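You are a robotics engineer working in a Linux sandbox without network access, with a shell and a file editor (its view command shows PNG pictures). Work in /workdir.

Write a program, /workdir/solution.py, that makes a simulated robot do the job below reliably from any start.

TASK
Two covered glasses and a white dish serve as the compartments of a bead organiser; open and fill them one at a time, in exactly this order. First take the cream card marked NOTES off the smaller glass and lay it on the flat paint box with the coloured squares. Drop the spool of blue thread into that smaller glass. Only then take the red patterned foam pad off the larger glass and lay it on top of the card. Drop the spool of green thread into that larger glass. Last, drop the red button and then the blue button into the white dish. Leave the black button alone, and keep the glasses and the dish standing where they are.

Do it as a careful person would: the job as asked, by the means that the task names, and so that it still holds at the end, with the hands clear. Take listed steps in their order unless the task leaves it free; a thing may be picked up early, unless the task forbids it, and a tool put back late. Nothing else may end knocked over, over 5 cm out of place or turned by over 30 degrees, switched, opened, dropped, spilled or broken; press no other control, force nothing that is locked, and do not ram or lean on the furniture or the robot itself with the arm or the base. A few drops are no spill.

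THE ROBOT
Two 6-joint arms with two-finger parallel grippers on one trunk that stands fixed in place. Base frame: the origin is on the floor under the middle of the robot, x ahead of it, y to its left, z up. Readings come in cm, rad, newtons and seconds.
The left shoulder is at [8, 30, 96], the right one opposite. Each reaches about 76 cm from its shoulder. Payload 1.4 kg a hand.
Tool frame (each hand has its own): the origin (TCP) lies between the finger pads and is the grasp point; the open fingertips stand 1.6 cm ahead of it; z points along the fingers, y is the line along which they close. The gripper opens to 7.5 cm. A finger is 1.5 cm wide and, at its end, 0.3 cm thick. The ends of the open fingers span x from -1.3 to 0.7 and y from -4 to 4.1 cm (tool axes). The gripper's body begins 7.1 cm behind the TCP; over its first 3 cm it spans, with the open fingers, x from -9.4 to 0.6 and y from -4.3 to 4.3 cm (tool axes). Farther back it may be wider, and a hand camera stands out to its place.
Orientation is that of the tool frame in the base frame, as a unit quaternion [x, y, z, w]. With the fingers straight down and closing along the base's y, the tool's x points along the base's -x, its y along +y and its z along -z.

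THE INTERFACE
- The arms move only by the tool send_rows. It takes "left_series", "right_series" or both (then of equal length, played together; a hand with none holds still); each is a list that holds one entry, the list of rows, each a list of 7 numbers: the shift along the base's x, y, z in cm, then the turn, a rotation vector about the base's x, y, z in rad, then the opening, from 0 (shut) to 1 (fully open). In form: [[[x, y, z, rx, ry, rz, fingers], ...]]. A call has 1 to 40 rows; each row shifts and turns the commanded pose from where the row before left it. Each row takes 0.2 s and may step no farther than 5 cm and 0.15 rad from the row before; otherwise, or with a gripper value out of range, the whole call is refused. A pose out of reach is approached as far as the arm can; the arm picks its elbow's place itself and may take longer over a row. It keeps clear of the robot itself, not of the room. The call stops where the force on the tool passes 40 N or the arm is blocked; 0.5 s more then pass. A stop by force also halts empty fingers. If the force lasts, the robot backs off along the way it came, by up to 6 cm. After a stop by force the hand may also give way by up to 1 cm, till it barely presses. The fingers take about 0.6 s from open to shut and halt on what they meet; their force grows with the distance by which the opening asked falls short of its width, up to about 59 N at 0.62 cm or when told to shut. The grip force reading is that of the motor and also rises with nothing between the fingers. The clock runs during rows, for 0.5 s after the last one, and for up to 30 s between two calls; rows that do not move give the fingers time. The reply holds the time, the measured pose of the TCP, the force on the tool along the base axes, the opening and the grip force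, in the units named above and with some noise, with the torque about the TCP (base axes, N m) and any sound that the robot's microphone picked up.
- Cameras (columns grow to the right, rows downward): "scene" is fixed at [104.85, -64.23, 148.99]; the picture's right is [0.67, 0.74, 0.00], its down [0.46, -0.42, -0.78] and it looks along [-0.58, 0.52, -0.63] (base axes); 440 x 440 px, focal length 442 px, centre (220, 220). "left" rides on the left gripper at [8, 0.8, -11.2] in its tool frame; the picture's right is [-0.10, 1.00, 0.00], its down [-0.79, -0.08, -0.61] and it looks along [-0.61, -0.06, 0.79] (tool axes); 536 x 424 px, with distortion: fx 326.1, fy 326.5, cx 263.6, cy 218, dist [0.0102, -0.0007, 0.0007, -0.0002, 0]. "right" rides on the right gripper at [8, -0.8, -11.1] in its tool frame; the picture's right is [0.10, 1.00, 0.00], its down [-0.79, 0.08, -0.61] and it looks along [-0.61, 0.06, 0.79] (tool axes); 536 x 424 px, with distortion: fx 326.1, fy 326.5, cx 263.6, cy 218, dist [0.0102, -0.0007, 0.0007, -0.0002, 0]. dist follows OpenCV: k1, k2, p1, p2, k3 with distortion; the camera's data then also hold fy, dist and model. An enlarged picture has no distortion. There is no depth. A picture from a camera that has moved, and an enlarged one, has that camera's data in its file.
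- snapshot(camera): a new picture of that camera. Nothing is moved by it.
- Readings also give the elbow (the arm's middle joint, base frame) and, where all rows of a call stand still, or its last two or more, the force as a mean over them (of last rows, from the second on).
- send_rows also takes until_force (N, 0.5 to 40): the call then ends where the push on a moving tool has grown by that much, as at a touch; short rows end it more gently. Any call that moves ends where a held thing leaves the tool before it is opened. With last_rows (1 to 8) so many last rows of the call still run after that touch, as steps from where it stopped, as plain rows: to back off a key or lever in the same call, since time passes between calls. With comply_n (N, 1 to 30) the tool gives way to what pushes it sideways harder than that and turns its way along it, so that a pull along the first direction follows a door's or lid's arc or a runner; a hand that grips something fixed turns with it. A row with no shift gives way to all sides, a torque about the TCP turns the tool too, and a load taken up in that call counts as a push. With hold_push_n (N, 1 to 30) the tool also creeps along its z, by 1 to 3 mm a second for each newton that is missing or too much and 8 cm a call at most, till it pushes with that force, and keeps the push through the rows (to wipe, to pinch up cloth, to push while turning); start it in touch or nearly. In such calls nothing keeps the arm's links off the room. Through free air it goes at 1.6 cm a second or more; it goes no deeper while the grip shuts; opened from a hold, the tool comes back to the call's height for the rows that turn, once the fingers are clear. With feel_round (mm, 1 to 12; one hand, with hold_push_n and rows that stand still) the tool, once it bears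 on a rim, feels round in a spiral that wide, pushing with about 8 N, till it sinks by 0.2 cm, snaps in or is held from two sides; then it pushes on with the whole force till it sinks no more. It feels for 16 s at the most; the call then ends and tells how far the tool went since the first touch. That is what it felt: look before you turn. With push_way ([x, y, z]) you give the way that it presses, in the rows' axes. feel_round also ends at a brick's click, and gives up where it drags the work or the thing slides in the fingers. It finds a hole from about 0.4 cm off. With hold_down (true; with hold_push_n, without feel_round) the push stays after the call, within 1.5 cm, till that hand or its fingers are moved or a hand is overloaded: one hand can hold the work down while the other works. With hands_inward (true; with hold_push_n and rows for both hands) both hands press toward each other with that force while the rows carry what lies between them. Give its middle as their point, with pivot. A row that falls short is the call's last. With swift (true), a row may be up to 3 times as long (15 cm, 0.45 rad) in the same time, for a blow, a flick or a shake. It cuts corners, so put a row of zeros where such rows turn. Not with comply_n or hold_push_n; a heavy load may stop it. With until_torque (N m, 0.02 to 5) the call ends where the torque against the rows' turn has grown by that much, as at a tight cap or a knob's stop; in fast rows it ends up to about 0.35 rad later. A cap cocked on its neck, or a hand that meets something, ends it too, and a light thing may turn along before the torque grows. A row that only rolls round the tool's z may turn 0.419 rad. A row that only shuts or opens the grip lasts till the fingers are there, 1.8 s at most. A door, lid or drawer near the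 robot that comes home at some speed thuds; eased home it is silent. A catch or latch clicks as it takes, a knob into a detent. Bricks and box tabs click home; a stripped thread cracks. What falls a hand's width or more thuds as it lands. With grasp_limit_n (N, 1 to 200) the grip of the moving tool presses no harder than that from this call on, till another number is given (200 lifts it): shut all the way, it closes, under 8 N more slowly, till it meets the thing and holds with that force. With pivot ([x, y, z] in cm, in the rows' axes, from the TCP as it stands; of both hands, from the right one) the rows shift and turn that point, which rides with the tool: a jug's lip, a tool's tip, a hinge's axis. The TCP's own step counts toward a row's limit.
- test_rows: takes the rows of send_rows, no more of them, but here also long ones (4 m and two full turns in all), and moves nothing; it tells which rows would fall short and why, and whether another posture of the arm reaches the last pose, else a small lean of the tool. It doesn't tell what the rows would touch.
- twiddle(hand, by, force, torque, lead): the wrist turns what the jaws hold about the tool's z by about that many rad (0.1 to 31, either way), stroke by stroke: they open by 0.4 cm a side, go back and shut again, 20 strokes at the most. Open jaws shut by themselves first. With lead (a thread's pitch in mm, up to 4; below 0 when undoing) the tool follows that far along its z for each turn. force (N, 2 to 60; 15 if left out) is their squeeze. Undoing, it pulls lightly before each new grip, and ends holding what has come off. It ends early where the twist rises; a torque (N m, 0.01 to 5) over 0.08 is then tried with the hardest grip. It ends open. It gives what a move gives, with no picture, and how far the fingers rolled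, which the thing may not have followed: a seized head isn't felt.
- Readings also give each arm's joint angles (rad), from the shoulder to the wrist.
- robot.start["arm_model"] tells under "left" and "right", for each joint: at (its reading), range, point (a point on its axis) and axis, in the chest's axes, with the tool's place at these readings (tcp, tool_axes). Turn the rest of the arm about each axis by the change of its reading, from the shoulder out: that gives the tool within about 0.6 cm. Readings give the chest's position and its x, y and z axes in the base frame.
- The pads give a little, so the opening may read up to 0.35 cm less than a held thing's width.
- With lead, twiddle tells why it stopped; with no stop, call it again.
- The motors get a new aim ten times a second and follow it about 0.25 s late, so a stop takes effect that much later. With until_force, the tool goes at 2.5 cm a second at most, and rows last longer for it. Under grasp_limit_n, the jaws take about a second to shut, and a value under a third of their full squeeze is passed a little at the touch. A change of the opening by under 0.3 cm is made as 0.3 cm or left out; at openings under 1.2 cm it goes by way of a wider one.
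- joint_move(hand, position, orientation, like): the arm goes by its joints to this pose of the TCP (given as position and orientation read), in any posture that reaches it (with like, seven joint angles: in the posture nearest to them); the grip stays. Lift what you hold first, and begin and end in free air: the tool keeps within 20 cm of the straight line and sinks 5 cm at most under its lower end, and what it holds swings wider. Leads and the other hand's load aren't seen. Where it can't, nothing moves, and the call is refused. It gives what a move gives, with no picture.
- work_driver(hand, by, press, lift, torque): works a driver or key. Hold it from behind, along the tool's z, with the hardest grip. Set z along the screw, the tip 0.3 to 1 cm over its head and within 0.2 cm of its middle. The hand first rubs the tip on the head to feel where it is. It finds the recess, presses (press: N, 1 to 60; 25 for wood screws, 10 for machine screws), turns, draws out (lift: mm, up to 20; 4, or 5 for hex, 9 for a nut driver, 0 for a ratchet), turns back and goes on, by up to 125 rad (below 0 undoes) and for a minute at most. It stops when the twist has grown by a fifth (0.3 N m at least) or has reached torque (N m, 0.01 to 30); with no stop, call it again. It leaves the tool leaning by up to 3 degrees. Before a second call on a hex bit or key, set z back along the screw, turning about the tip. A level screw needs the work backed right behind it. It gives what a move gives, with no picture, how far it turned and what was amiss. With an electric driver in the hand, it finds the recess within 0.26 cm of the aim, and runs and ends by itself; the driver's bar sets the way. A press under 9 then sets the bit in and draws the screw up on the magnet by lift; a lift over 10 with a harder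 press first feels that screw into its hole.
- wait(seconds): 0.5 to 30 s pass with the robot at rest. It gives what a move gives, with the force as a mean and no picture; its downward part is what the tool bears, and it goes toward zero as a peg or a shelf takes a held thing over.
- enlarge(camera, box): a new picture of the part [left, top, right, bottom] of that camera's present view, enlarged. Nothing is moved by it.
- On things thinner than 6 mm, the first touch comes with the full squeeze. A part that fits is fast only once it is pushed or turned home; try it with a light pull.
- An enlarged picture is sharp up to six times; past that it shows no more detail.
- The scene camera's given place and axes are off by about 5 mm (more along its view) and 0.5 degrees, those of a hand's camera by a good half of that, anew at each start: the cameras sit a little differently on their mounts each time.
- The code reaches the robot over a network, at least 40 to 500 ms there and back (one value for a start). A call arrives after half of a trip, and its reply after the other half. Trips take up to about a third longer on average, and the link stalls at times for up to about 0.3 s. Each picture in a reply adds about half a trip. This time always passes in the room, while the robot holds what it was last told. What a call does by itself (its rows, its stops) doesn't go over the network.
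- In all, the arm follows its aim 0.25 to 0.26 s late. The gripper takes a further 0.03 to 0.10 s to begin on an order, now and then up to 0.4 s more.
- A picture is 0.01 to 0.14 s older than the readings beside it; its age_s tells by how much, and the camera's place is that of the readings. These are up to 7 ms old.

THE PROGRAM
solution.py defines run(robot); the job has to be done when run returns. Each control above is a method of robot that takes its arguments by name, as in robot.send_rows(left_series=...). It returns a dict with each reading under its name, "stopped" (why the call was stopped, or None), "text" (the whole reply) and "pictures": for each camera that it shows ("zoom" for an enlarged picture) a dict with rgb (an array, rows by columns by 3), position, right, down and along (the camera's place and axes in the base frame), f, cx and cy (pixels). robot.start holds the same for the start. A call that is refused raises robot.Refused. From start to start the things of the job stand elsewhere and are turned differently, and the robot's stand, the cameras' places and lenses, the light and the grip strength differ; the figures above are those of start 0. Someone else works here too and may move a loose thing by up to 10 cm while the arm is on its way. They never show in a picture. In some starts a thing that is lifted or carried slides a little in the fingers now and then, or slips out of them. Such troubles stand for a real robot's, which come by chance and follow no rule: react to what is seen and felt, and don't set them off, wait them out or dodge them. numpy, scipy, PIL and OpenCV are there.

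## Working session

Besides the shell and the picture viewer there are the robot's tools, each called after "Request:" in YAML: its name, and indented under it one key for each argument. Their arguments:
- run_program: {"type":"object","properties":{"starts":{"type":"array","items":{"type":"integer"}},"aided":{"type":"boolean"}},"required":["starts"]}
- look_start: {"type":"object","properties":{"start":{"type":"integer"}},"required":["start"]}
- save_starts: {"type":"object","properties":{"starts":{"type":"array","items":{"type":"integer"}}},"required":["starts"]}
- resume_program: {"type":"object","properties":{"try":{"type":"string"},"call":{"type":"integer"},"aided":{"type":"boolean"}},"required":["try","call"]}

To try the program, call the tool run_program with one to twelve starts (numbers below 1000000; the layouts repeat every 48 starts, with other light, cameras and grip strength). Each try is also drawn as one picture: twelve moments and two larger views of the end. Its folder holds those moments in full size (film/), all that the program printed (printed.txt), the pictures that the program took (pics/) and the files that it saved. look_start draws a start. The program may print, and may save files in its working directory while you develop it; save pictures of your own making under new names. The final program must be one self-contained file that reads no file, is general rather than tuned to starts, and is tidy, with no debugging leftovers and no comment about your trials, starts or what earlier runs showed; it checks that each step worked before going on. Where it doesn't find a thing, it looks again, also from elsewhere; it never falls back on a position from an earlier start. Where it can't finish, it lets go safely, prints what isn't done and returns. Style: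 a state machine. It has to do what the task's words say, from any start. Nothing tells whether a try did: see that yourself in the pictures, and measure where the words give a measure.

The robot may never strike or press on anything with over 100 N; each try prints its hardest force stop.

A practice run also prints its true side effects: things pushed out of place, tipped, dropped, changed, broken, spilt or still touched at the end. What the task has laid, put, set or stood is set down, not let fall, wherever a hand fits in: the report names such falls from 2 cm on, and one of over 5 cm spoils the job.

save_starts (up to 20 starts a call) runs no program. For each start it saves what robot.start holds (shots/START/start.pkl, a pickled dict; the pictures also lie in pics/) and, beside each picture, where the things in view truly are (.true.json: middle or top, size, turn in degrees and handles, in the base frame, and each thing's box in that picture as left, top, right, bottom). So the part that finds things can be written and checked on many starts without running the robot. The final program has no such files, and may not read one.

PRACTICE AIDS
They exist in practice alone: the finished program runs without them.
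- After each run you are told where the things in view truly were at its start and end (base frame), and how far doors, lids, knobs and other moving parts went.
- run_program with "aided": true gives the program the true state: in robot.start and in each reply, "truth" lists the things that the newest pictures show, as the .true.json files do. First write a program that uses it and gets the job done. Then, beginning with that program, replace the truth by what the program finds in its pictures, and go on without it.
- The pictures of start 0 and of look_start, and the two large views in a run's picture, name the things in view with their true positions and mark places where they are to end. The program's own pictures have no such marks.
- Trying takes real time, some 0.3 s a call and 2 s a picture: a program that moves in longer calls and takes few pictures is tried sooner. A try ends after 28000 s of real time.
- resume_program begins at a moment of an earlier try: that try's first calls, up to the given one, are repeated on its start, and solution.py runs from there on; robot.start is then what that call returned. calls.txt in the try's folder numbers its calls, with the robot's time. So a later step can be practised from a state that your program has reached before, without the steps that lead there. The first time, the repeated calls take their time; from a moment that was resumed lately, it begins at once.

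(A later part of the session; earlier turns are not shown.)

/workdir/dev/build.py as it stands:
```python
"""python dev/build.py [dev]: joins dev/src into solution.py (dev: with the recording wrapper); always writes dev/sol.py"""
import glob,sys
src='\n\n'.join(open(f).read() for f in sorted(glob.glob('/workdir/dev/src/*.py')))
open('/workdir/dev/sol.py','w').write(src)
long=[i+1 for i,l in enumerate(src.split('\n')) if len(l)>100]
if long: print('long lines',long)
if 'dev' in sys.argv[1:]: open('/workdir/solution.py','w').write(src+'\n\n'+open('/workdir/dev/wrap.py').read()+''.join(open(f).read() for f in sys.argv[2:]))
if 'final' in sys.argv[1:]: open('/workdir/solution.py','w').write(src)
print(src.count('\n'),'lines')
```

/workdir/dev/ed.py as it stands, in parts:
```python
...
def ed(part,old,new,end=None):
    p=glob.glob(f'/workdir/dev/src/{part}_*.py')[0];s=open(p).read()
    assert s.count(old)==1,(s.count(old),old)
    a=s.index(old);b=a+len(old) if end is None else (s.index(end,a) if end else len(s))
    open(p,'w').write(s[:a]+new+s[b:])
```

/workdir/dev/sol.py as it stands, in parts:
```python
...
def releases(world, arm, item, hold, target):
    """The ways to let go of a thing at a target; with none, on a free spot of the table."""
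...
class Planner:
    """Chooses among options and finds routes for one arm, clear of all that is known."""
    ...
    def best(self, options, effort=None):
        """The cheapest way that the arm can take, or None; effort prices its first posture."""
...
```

```bash
cd /workdir && cat dev/src/5_planning.py dev/src/6_control.py
```

```text
# ---------------------------------------------------------------------------------------------
# Planning
# ---------------------------------------------------------------------------------------------

SHOULDER_PLATE = Shape((16.5, 46.0), 4.5), (np.array([6.5, 0.0, 85.0]), np.eye(3))
SIGHT_PAST_FINGERS = 0.36
SLIDE_ON_RELEASE = 0.9
ALL_ROUND = np.radians(np.arange(0, 360, 7.5))


@dataclass
class Stage:
    """A pose of the tool, or one for each of many options, with the fingers' gap there."""
    pos: np.ndarray
    rot: np.ndarray
    gap: float
    loaded: bool = False

    def moved(self, shift):
        return replace(self, pos=self.pos + shift)

    def swung_up(self, arm, height):
        """Raised with the slight tilt that lets the shoulder do it alone."""
        out = (self.pos - arm.base) * [1, 1, 0]
        tilt = from_rotvec(np.cross(out, UP) * height / length(out)[:, None] ** 2)
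        return replace(self, pos=self.pos + height * UP, rot=tilt @ self.rot)


@dataclass
class Options:
    """Alternative ways through some stages.

    touching: what the fingertips and the load may meet.
    room: the distance to keep from all else, of which the leeway may be given up at a high cost.
    """
    stages: list
    cost: np.ndarray
    load: Thing = None
    hold: tuple = None
    touching: tuple = ()
    room: float = 0.35
    leeway: float = 0.25


@dataclass
class Way:
    """The chosen option, with the arm's posture at its first stage."""
    stages: list
    cost: float
    posture: np.ndarray
    hold: tuple


def sideways(yaw, tilt, side):
    """Tool orientations with one finger above the other, pointing along yaw and down by tilt."""
    return turn(2, yaw) @ turn(1, tilt) @ turn(0, side * np.pi / 2) @ TOOL_AHEAD


def downward(yaw, lean):
    """Tool orientations that point down but for a lean about the closing line."""
    return turn(2, yaw) @ turn(1, lean) @ TOOL_DOWN


def obscured(world, eyes, point, subject):
    """The cost of having tall things near the lines of sight from some eyes to a point."""
    lines = point + np.arange(1.0, 15.0)[:, None] * unit(eyes - point)[:, None]
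    cost = np.zeros(len(eyes))
    for thing in world.placed:
        if thing is not subject and thing.top > point[2] + 3:
            gap = thing.shape.distance((lines - thing.pos) @ thing.frame.rot).min(1)
            cost += (4 if thing.shape.floor else 10) * ramp(gap, 2.5, 0)
    return cost


def looks(world, arm, point, distance, subject=None):
    """Poses from which the hand's camera sees a point past the fingertips and other things."""
    bearing, dip, roll, scale = combinations(ALL_ROUND[::4], np.radians([82, 66, 50]),
                                             ALL_ROUND[::4], (1.0, 1.35))
    sight = turn(2, bearing) @ turn(1, dip) @ turn(0, roll)
    rot = sight @ TOOL_AHEAD @ turn(1, SIGHT_PAST_FINGERS)
    eyes = point - (distance * scale)[:, None] * sight[..., 0]
    stage = Stage(eyes - rot @ arm.mount[0], rot, arm.gap if arm.load else FULL_GAP, bool(arm.load))
    cost = 4 * ramp(dip, 1.3, 0.5) + 3 * scale + obscured(world, eyes, point, subject)
    return Options([stage], cost, arm.load, arm.hold, room=3.0)


def grips(world, arm, item):
    """The kinds of grip that suit a thing as it rests."""
    if not item.shape.flat:
        return [top_grips(world, arm, item, spare) for spare in (2.4, 1.4, 0.8)]
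    on_glass = item.level > TABLE + 5
    return [pinches(item, side, offset) for side in (1, -1) for offset in (0.0, -2.2, 2.2)
            if on_glass]


def pinches(cover, side, aside):
    """Ways to take a cover by its faces where it overhangs its glass."""
    skew, offset, tilt = combinations(ALL_ROUND, aside + np.array([-0.7, 0.0, 0.7]),
                                      np.radians([0, 6, 12, 18, 24, 30]))
    shape, reach = cover.shape, cover.support.shape.radius + 0.6
    back = np.sqrt(reach ** 2 - np.maximum(np.abs(offset) - 0.7, 0) ** 2)
    tip = rotate(turn(2, skew), at_height(np.column_stack([-back, offset]), shape.height / 2))
    tip[:, :2] += relative(cover.pose, cover.support.pose)[0][:2]
    face = place(tip, turn(2, skew), at_height(patch(1.45, 0.55, 30, 3) - [1.5, 0], 0.0))
    overlap = 3.0 * (shape.distance(face) < 0).mean(1)
    cost = (6 * ramp(overlap, 2.3, 0.9) ** 2 + 1.5 * np.abs(np.sin(2 * skew))
            + 0.25 * np.abs(offset) + 14 * tilt ** 2 + np.where(overlap < 0.9, np.inf, 0))
    level, rot = sideways(cover.yaw + skew, 0.0, side), sideways(cover.yaw + skew, tilt, side)
    tip, ahead = place(*cover.pose, tip), level[..., 2]
    around = Stage(tip - TIP * rot[..., 2] + 0.2 * UP, rot, shape.height + 3.2)
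    before = around.moved(-(overlap[:, None] + 1.5) * ahead)
    wedged = around.moved(((back + reach) * np.minimum(tilt, 0.14))[:, None] * UP)
    lifted = Stage(around.pos + (back + reach)[:, None] * (ahead - rot[..., 2]) + 3.5 * UP, rot,
                   shape.height, loaded=True)
    return Options([before.moved(9 * UP), before, around, wedged, lifted], cost, cover,
                   relative((tip - TIP * ahead, level), cover.pose))


def top_grips(world, arm, item, spare):
    """Ways to take a spool by its upper part, or a button with the fingertips on the table."""
    yaw, lean = combinations(ALL_ROUND, np.radians(np.arange(-56, 57, 4)))
    rot, shape = downward(yaw, lean), item.shape
    if shape.thread:
        pos = item.pos + (shape.height - 0.7) * UP - rot @ [-0.3, 0, 0]
        askew = 0.0 if shape.round else np.abs(np.sin(yaw - item.yaw))
        cost = 3 * np.abs(lean) + np.where(askew < 0.35, 10 * askew, np.inf)
    else:
        corner = np.column_stack([0.5 * np.clip(-3 * rot[:, 2, 0], -1, 1), 0 * yaw, 0 * yaw + TIP])
        pos, cost = item.pos - rotate(rot, corner), 8 * np.abs(lean)
    around = Stage(pos, rot, shape.width + spare)
    before = around.swung_up(arm, min(shape.height, 2.3) + 1.3)
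    lifted = Stage(pos, rot, shape.width, loaded=True).swung_up(arm, 4.0)
    cost += sum(5 * ramp(length(to_rotvec(rot @ miss.T)), 0.7, 0) for miss in item.misses)
    cost += 6 / spare + obscured(world, before.pos + before.rot @ arm.mount[0],
                                 item.pos + shape.height * UP, item)
    return Options([before.swung_up(arm, 5.0), before, around, around, lifted], cost, item,
                   relative((pos, rot), item.pose), touching=(item.support,), leeway=0.6)


def releases(world, arm, item, hold, target):
    """The ways to let go of a thing at a target; with none, on a free spot of the table."""
    if not target:
        return settings_down(world, arm, item, hold)
    if item.shape.flat:
        return layings(item, hold, target)
    aside = {world.buttons["red"]: -1.0, world.buttons["blue"]: 1.0}.get(item, 0.0)
    return droppings(arm, item, hold, target, target.pos[:2] + [0, aside])


def settings_down(world, arm, item, hold):
    """Ways to set a spool or a button down in the open, where both arms reach it."""
    x, y, yaw = combinations((44.0, 48.0, 52.0), np.arange(-24.0, 25.0, 4.0), ALL_ROUND[::3])
    spots, rot = at_height(np.column_stack([x, y]), TABLE + 0.1), turn(2, yaw) @ hold[1].T
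    down = Stage(spots - rot @ hold[0], rot, item.shape.width, loaded=True)
    opened = Stage(down.pos, rot, down.gap + 1.2)
    crowding = sum(ramp(thing.shape.distance((spots - thing.pos) @ thing.frame.rot), 9, 2) ** 2
                   for thing in world.placed if thing is not item)
    return Options([down.swung_up(arm, 5.0), down, opened, opened.swung_up(arm, 6.0)],
                   8 * crowding + 0.15 * np.abs(y + 10 * arm.side), item, hold, touching=(None,))


def layings(cover, hold, support):
    """Ways to set a cover's far edge down, lower its near edge and slip the finger out."""
    side = np.sign(hold[1][1, 2])
    yaw, tilt, steep, *aside = combinations(ALL_ROUND, np.radians([12, 16, 21, 27]),
                                            np.radians([40, 32]), (0, -1.8, 1.8), (0, -1.2, 1.2))
    level, first, last = (sideways(yaw, angle, side) for angle in (0.0, tilt, steep))
    aside = at_height(np.column_stack(aside), 0.0) @ turn(2, support.yaw).T
    flat = resting_place(support) + aside - level @ (hold[0] + [0, 0, SLIDE_ON_RELEASE])
    underside = place(*hold, cover.shape.hull[cover.shape.hull[:, 2] == 0])
    far = underside[underside[:, 2].argmax()]
    touching = Stage(flat + (level - first) @ far + 0.35 * UP, first, cover.shape.height, True)
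    tip = at_height((flat + TIP * level[..., 2])[:, :2], support.top + 0.55)
    gap = cover.shape.height + 3.0
    lowered = Stage(tip - last @ [0, -side * gap / 2, TIP], last, gap)
    out = lowered.moved(-3.8 * level[..., 2])
    askew = np.abs(np.sin(heading(level @ hold[1][:, 0]) - support.yaw))
    stages = [touching.moved(6 * UP - 2 * level[..., 2]), touching,
              Stage(touching.pos, first, cover.shape.height + 1.4), lowered, out, out.moved(5 * UP)]
    cost = 3 * askew + 14 * tilt ** 2 + 8 * (steep.max() - steep) + 2 * length(aside)
    return Options(stages, cost, cover, hold, touching=(support, support.support))


def resting_place(support):
    """Where a cover is laid: on the paint box, that is over its raised half with the pans."""
    aside = -2.5 if support.shape is PAINT_BOX else 0.0
    return np.append((support.pos + aside * support.frame.rot[:, 1])[:2], support.top)


def droppings(arm, item, hold, vessel, spot):
    """Ways to let go of a thing as low over a spot in a vessel as the fingers have room for."""
    rim = vessel.shape.height - vessel.shape.floor
    lowest = max(0.9, rim - item.shape.height - 0.9)
    yaw, lean, fall, aside = combinations(ALL_ROUND[::3], np.radians(np.arange(-60, 61, 10)),
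                                          lowest + 0.6 * np.arange(6), (0.0, 0.5))
    rot = downward(yaw, lean)
    middle = hold[0] + hold[1][:, 2] * item.shape.height / 2
    heights = vessel.level + vessel.shape.floor + fall + item.shape.height / 2
    pos = at_height(np.tile(spot, (len(yaw), 1)), heights) - rot @ middle
    inside = Stage(pos + aside[:, None] * rot[..., 0], rot, item.shape.width, loaded=True)
    opened = Stage(inside.pos, rot, inside.gap + 0.7)
    rise = (rim + 3.0 - fall)[:, None]
    slant = 1 - np.abs((rot @ hold[1])[:, 2, 2])
    return Options([inside.swung_up(arm, rise), inside, opened, opened.swung_up(arm, rise)],
                   1.6 * fall + 10 * slant + 0.5 * aside, item, hold)


class Planner:
    """Chooses among options and finds routes for one arm, clear of all that is known."""

    def __init__(self, world, arm):
        self.world, self.arm = world, arm
        self.random = np.random.default_rng(0)

    def clearances(self, postures, gap, load=None, hold=None, touching=()):
        """For each posture, the arm's distance from each obstacle; None stands for the table."""
        pos, rot, points, axes = linkage(self.arm.base, postures)
        hand = hand_balls(round(float(gap), 1))
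        links, link_radii = link_balls(points, axes)
        groups = [links, place(pos, rot, hand[:, :3])]
        if hold:
            groups.append(place(*compose((pos, rot), hold), load.shape.hull))
        centres = np.concatenate(groups, 1)
        radii, bulky = np.zeros(centres.shape[1]), np.zeros(centres.shape[1], bool)
        radii[:len(link_radii) + len(hand)] = np.append(link_radii, hand[:, 3])
        bulky[:len(link_radii) + len(hand)] = np.append(link_radii > 0, hand[:, 2] < -1)
        solids = [(thing, thing.shape, thing.pose) for thing in self.world.placed
                  if thing is not load] + [("plate", *SHOULDER_PLATE)]
        gaps = {name: shape.distance((centres - pose[0]) @ pose[1]) for name, shape, pose in solids}
        gaps[None] = centres[..., 2] - TABLE
        columns = [(each - radii)[:, bulky | (name not in touching)].min(1)
                   for name, each in gaps.items()]
        others, other_radii = self.world.other(self.arm).balls()
        some = (radii > 0) | (np.arange(len(radii)) % 8 == 0)
        apart = length(centres[:, some, None] - others) - radii[some, None] - other_radii
        camera = length(links - groups[1][:, -1:]) - link_radii - hand[-1, 3]
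        return np.column_stack(columns + [apart.min((1, 2)) - 3, camera.min(1)])

    def slack(self, postures):
        """How far the nearest joint is from its limit."""
        readings = postures - self.arm.error_at(USUAL_POSTURE)
        slack = np.minimum(readings - JOINT_LOW, JOINT_HIGH - readings).min(-1)
        return np.nan_to_num(slack, nan=-1.0)

    def best(self, options, effort=None):
        """The cheapest way that the arm can take, or None; effort prices its first posture."""
        postures = np.array([solve_posture(self.arm.base, stage.pos, stage.rot)
                             for stage in options.stages])
        slack = self.slack(postures).min(0)
        able = np.flatnonzero((slack > 0) & np.isfinite(options.cost))
        if not len(able):
            return None
        postures = postures[:, able]
        hold = options.hold and (np.broadcast_to(options.hold[0], (len(slack), 3))[able],
                                 np.broadcast_to(options.hold[1], (len(slack), 3, 3))[able])
        room = np.min([self.clearances(each, stage.gap, options.load, stage.loaded and hold,
                                       options.touching)
                       for stage, each in zip(options.stages, postures)], 0) - options.room
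        cost = (options.cost[able] + (4 * ramp(room, 2.5, 0) ** 4 - 30 * np.minimum(room, 0)).sum(1)
                + 2 * ramp(slack[able], 0.15, 0) + 6 * ramp(slack[able], 0.03, 0)
                + np.where(room.min(1) < -options.leeway, np.inf, 0))
        cost += effort(postures[0]) if effort else np.sqrt(length(postures[0] - self.arm.posture))
        i = cost.argmin()
        if np.isinf(cost[i]):
            return None
        stages = [replace(stage, pos=stage.pos[able[i]], rot=stage.rot[able[i]])
                  for stage in options.stages]
        return Way(stages, cost[i], postures[0, i], hold and (hold[0][i], hold[1][i]))

    def detours(self, start, goal):
        """Lists of postures to pass on the way, from none over raised ones to random ones."""
        raising = np.array([0.0, -1.0, 0.0, 1.0, 0.0, 0.0])
        middle = (start + goal) / 2
        yield []
        for amount in (0.15, 0.3, 0.5):
            yield [middle + amount * raising]
            yield [start + amount * raising, goal + amount * raising]
        for scatter in np.linspace(0.1, 0.5, 120):
            yield [posture + self.random.uniform(0.1, 0.6) * raising
                   + self.random.normal(0, share * scatter, 6)
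                   for posture, share in ((start, 0.5), (middle, 1.0), (goal, 0.5))]

    def route(self, goal, gap, room=3.0):
        """Postures that lead to the goal with the most room on the way, or None."""
        arm, best, least_lack = self.arm, None, np.inf
        start, error = arm.posture, arm.error_at(USUAL_POSTURE)
        for detour in self.detours(start, goal):
            corners = np.array([start, *(np.clip(each, JOINT_LOW + error, JOINT_HIGH + error)
                                         for each in detour), goal])
            path = np.vstack([np.linspace(a, b, 2 + int(length(b - a) / 0.04))
                              for a, b in zip(corners, corners[1:])])
            found = self.clearances(path, gap, arm.load, arm.hold)
            wanted = np.minimum(found[0] + 6 * length(path - start)[:, None],
                                found[-1] + 6 * length(path - goal)[:, None])
            lack = (np.minimum(wanted - 0.4, room) - found).max()
            if lack <= 0:
                return path
            if lack < least_lack and (found > np.minimum(found[[0, -1]].min(0) - 0.2, 0.8)).all():
                best, least_lack = path, lack
        return best
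# ---------------------------------------------------------------------------------------------
# Moving and looking
# ---------------------------------------------------------------------------------------------

FRICTION_LAG = np.radians([0.2, 0.65, 0.48, 0.28, 0.36, 0.3])
PARKED = {hand: np.array([outward, -0.35, 0.45, 1.2, 0.0, 0.0])
          for hand, outward in zip(HANDS, (0.35, -0.35))}
BRISK, CAREFUL, GENTLE = (3.6, 0.12), (2.4, 0.09), (0.8, 0.05)     # cm and rad a row
MOST_ROWS = 40
LIGHT_GRIP, FIRM_GRIP = 9, 25                                       # newtons
EMPTY_GAP = 0.06


class Setback(Exception):
    """Something did not go as planned."""


def eased(poses, pace):
    """Fractional indices into a path, one a row, that start and end slowly and keep a pace."""
    pos, rot = poses
    rows = np.maximum(length(np.diff(pos, axis=0)) / pace[0],
                      length(to_rotvec(rot[1:] @ inverse(rot[:-1]))) / pace[1])
    rows = np.append(0, np.cumsum(rows + 1e-6))
    count = int(rows[-1]) + 3
    speeds = np.minimum(np.minimum(np.arange(count), np.arange(count)[::-1]) + 1, 3)
    return np.interp(np.cumsum(speeds) / speeds.sum() * rows[-1], rows, np.arange(len(rows)))


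def between(values, indices):
    """The rows of an array at fractional indices."""
    return np.apply_along_axis(lambda each: np.interp(indices, np.arange(len(each)), each), 0,
                               np.asarray(values, float))


class Rig:
    """Sends the robot its orders and keeps the world's model up with the replies."""

    def __init__(self, robot, world):
        self.robot, self.world = robot, world

    def send(self, arm, commands, gaps, **settings):
        """Plays joint commands as rows; an arm that is stopped starts afresh from where it is."""
        for first in range(0, len(commands), MOST_ROWS):
            part = slice(first, first + MOST_ROWS)
            pos, rot = linkage(arm.nominal_base, np.vstack([arm.command, commands[part]]))[:2]
            shifts, turns = np.diff(pos, axis=0), to_rotvec(rot[1:] @ inverse(rot[:-1]))
            rows = np.column_stack([shifts / np.maximum(1, length(shifts) / 4.99)[:, None],
                                    turns / np.maximum(1, length(turns) / 0.149)[:, None],
                                    np.clip(np.divide(gaps[part], FULL_GAP), 0, 1)])
            try:
                reply = self.robot.send_rows(**{arm.name + "_series": [rows.tolist()]}, **settings)
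            except self.robot.Refused as refusal:
                raise Setback(refusal) from refusal
            for each in self.world.arms:
                each.read(reply)
            short = reply["stopped"] or "out of reach" in reply["text"]
            arm.command, arm.opening = arm.reading if short else commands[part][-1], gaps[part][-1]
            if arm.load and arm.gap < EMPTY_GAP:
                arm.let_go()
                raise Setback("the load slipped out of the fingers")
            if short:
                raise Setback(reply["stopped"] or "a pose was out of reach")

    def follow(self, arm, postures, gaps):
        """Moves through true postures, leading each joint by what its friction holds back."""
        readings = np.array([arm.reading_for(posture) for posture in postures])
        leads = [arm.command - arm.reading]
        for step in np.diff(np.vstack([arm.reading, readings]), axis=0):
            leads.append(np.clip(leads[-1] + 4 * step, -FRICTION_LAG, FRICTION_LAG))
        commands = readings + leads[1:]
        self.send(arm, np.vstack([commands, commands[-1]]), np.append(gaps, gaps[-1]))

    def settle(self, arm, stage, tolerance=0.22):
        """Corrects what is left of the tool's distance from a stage."""
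        target = arm.reading_for(solve_posture(arm.base, stage.pos, stage.rot))
        for _ in range(3):
            if length(arm.pose[0] - stage.pos) < tolerance:
                return
            error, lead = target - arm.reading, arm.command - arm.reading
            onward = error * lead > 0
            lead = np.where(onward, np.clip(np.abs(lead), 0.7 * FRICTION_LAG, 3 * FRICTION_LAG),
                            0.7 * FRICTION_LAG) * np.clip(error / 0.002, -1, 1)
            self.send(arm, np.tile(target + lead, (2, 1)), [arm.opening] * 2)

    def travel(self, arm, posture, gap=FULL_GAP):
        """Goes to a posture by a clear route; an empty hand takes the gap on the way."""
        path = Planner(self.world, arm).route(posture, arm.gap if arm.load else max(gap, arm.gap))
        if path is None:
            raise Setback("no clear route")
        indices = eased(linkage(arm.base, path)[:2], CAREFUL if arm.load else BRISK)
        gaps = np.linspace(arm.opening, 0.0 if arm.load else gap, len(indices))
        self.follow(arm, between(path, indices), gaps)

    def glide(self, arm, *stages):
        """Goes slowly through some stages in straight lines."""
        (pos, rot), postures, gaps = arm.pose, [arm.posture], [arm.opening]
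        shares = np.linspace(0.05, 1, 20)[:, None]
        for stage in stages:
            rots = from_rotvec(shares * to_rotvec(stage.rot @ rot.T)) @ rot
            postures.extend(solve_posture(arm.base, pos + shares * (stage.pos - pos), rots))
            gaps.extend(gaps[-1] + shares[:, 0] * ((0.0 if arm.load else stage.gap) - gaps[-1]))
            pos, rot = stage.pos, stage.rot
        if np.isnan(postures).any():
            raise Setback("a pose was out of reach")
        indices = eased(linkage(arm.base, postures)[:2], GENTLE)
        self.follow(arm, between(postures, indices), between(gaps, indices))

    def set_gap(self, arm, gap, **settings):
        self.send(arm, np.tile(arm.command, (2, 1)), [gap] * 2, **settings)

    def parked(self, arm):
        return length(PARKED[arm.name] - arm.posture) < 0.15

    def park(self, arm):
        if not self.parked(arm):
            self.travel(arm, PARKED[arm.name])

    def lift_forearm(self, arm):
        """Raises a hand nearly straight up from the pose that it starts in."""
        shares = np.linspace(0.06, 0.35, 6)[:, None]
        self.follow(arm, arm.posture + shares * [0, 0, -1, 0.5, 0, 0], [FULL_GAP] * len(shares))

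    def snap(self, arm):
        return self.world.view(self.robot.snapshot(camera=arm.name)["pictures"][arm.name], arm)

    def zoom(self, point, radius):
        """An enlarged view from the scene camera round a point; None if that is out of sight."""
        picture = self.robot.start["pictures"]["scene"]
        camera = Camera(picture, camera_pose(picture), self.world.scene_error)
        size = np.array(picture["rgb"].shape[1::-1])
        half = int(min(radius * camera.focal / length(point - camera.pos), size.min() / 2))
        middle = np.clip(camera.project(point), half, size - half).astype(int)
        if np.abs(middle - camera.project(point)).max() > 1.3 * half:
            return None
        box = np.append(middle - half, middle + half).tolist()
        return self.world.view(self.robot.enlarge(camera="scene", box=box)["pictures"]["zoom"])

    def look_at(self, arm, point, distance, subject=None, unlike=()):
        """A view of a point from an arm's camera, in a posture unlike some others, or None."""
        def effort(postures):
            novelty = length(postures[:, None] - unlike).min(1) if len(unlike) else 0
            return length(postures - arm.posture) - 4 * novelty

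        self.park(self.world.other(arm))
        planner = Planner(self.world, arm)
        way = planner.best(looks(self.world, arm, point, distance, subject), effort)
        if not way or planner.route(way.posture, way.stages[0].gap) is None:
            return None
        self.travel(arm, way.posture)
        return self.snap(arm)

    def close_ups(self, point, distance, subject, count):
        """Up to so many different views of a point, from the working hand if it can give them."""
        arms = sorted(self.world.arms, key=lambda arm: (self.parked(arm), length(arm.base - point)))
        for arm in [arm for arm in arms if arm.load] or arms:
            visited = []
            while len(visited) < count and (
                    view := self.look_at(arm, point, distance, subject, visited)):
                visited.append(arm.posture)
                yield view
            if visited:
                return

    def sweep(self):
        """Views of the whole table, from the scene camera and then from each hand."""
        for arm in self.world.arms:
            self.park(arm)
        middle = np.append(WORK_MIDDLE, TABLE)
        zooms = (self.zoom(middle + [0, y, 3], 26) for y in range(-50, 51, 25))
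        snaps = (self.look_at(arm, middle + [x, arm.side * y, 0], 40)
                 for arm in self.world.arms for x, y in ((-4, 40), (4, 15)))
        return filter(None, itertools.chain(zooms, snaps))
```

```bash
cd /workdir && cat dev/ed.py && cat dev/sum.py && python - <<'EOF'
import sys; sys.path.insert(0,'dev')
from ed import ed
ed(7,'''        subjects = ([world.pad, world.dish, world.box, world.spools["green"], world.buttons["red"]],
                    [world.card, world.box, world.spools["blue"], world.card, world.buttons["blue"]])
''','''        spools, buttons = world.spools, world.buttons
        subjects = ([world.pad, world.dish, world.box, spools["green"], buttons["red"]],
                    [world.card, world.box, spools["blue"], world.card, buttons["blue"]])
''')
ed(7,'''            for grip, kind, arm in choices:
                if grip.cost + 4 < least:
                    way = Planner(world, arm).best(releases(world, arm, item, grip.hold, destination))
                    if way and grip.cost + way.cost < least:
                        least, self.grip, self.kind, self.arm = grip.cost + way.cost, grip, kind, arm
''','''            for grip, kind, arm in choices:
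                if grip.cost + 4 > least:
                    break
                way = Planner(world, arm).best(releases(world, arm, item, grip.hold, destination))
                if way and grip.cost + way.cost < least:
                    least, self.grip, self.kind, self.arm = grip.cost + way.cost, grip, kind, arm
''')
EOF
python dev/build.py dev
```

```text
"""ed(part, old, new): exact replacement in dev/src"""
import glob
def ed(part,old,new,end=None):
    p=glob.glob(f'/workdir/dev/src/{part}_*.py')[0];s=open(p).read()
    assert s.count(old)==1,(s.count(old),old)
    a=s.index(old);b=a+len(old) if end is None else (s.index(end,a) if end else len(s))
    open(p,'w').write(s[:a]+new+s[b:])
"""sum.py 010: one block per try with its setbacks"""
import sys,glob,re
for d in sorted(glob.glob(f'/workdir/runs/{sys.argv[1]}_start*'),key=lambda d:int(d.split('start')[-1])):
    L=[l for l in open(d+'/printed.txt').read().split('\n') if l];out=[];n=''
    for l in L:
        m=re.search(r'#\d+',l);n=m.group() if m else n
        if re.search('Setback|Not done|Error|END',l): out.append(n+' '+l[:110])
        elif 'MOVED' in l: out.append(n+' '+l[l.index('MOVED'):][:110])
        elif 'DISCOVER' in l and 'False' not in l: out.append(l.strip()[:110])
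        elif 'stopped' in l or 'sound' in l or 'thud' in l: out.append(l.strip()[:130])
    print(d.split('_')[-1],'| '.join(out[:14]+out[14:][-1:]))
1789 lines
```

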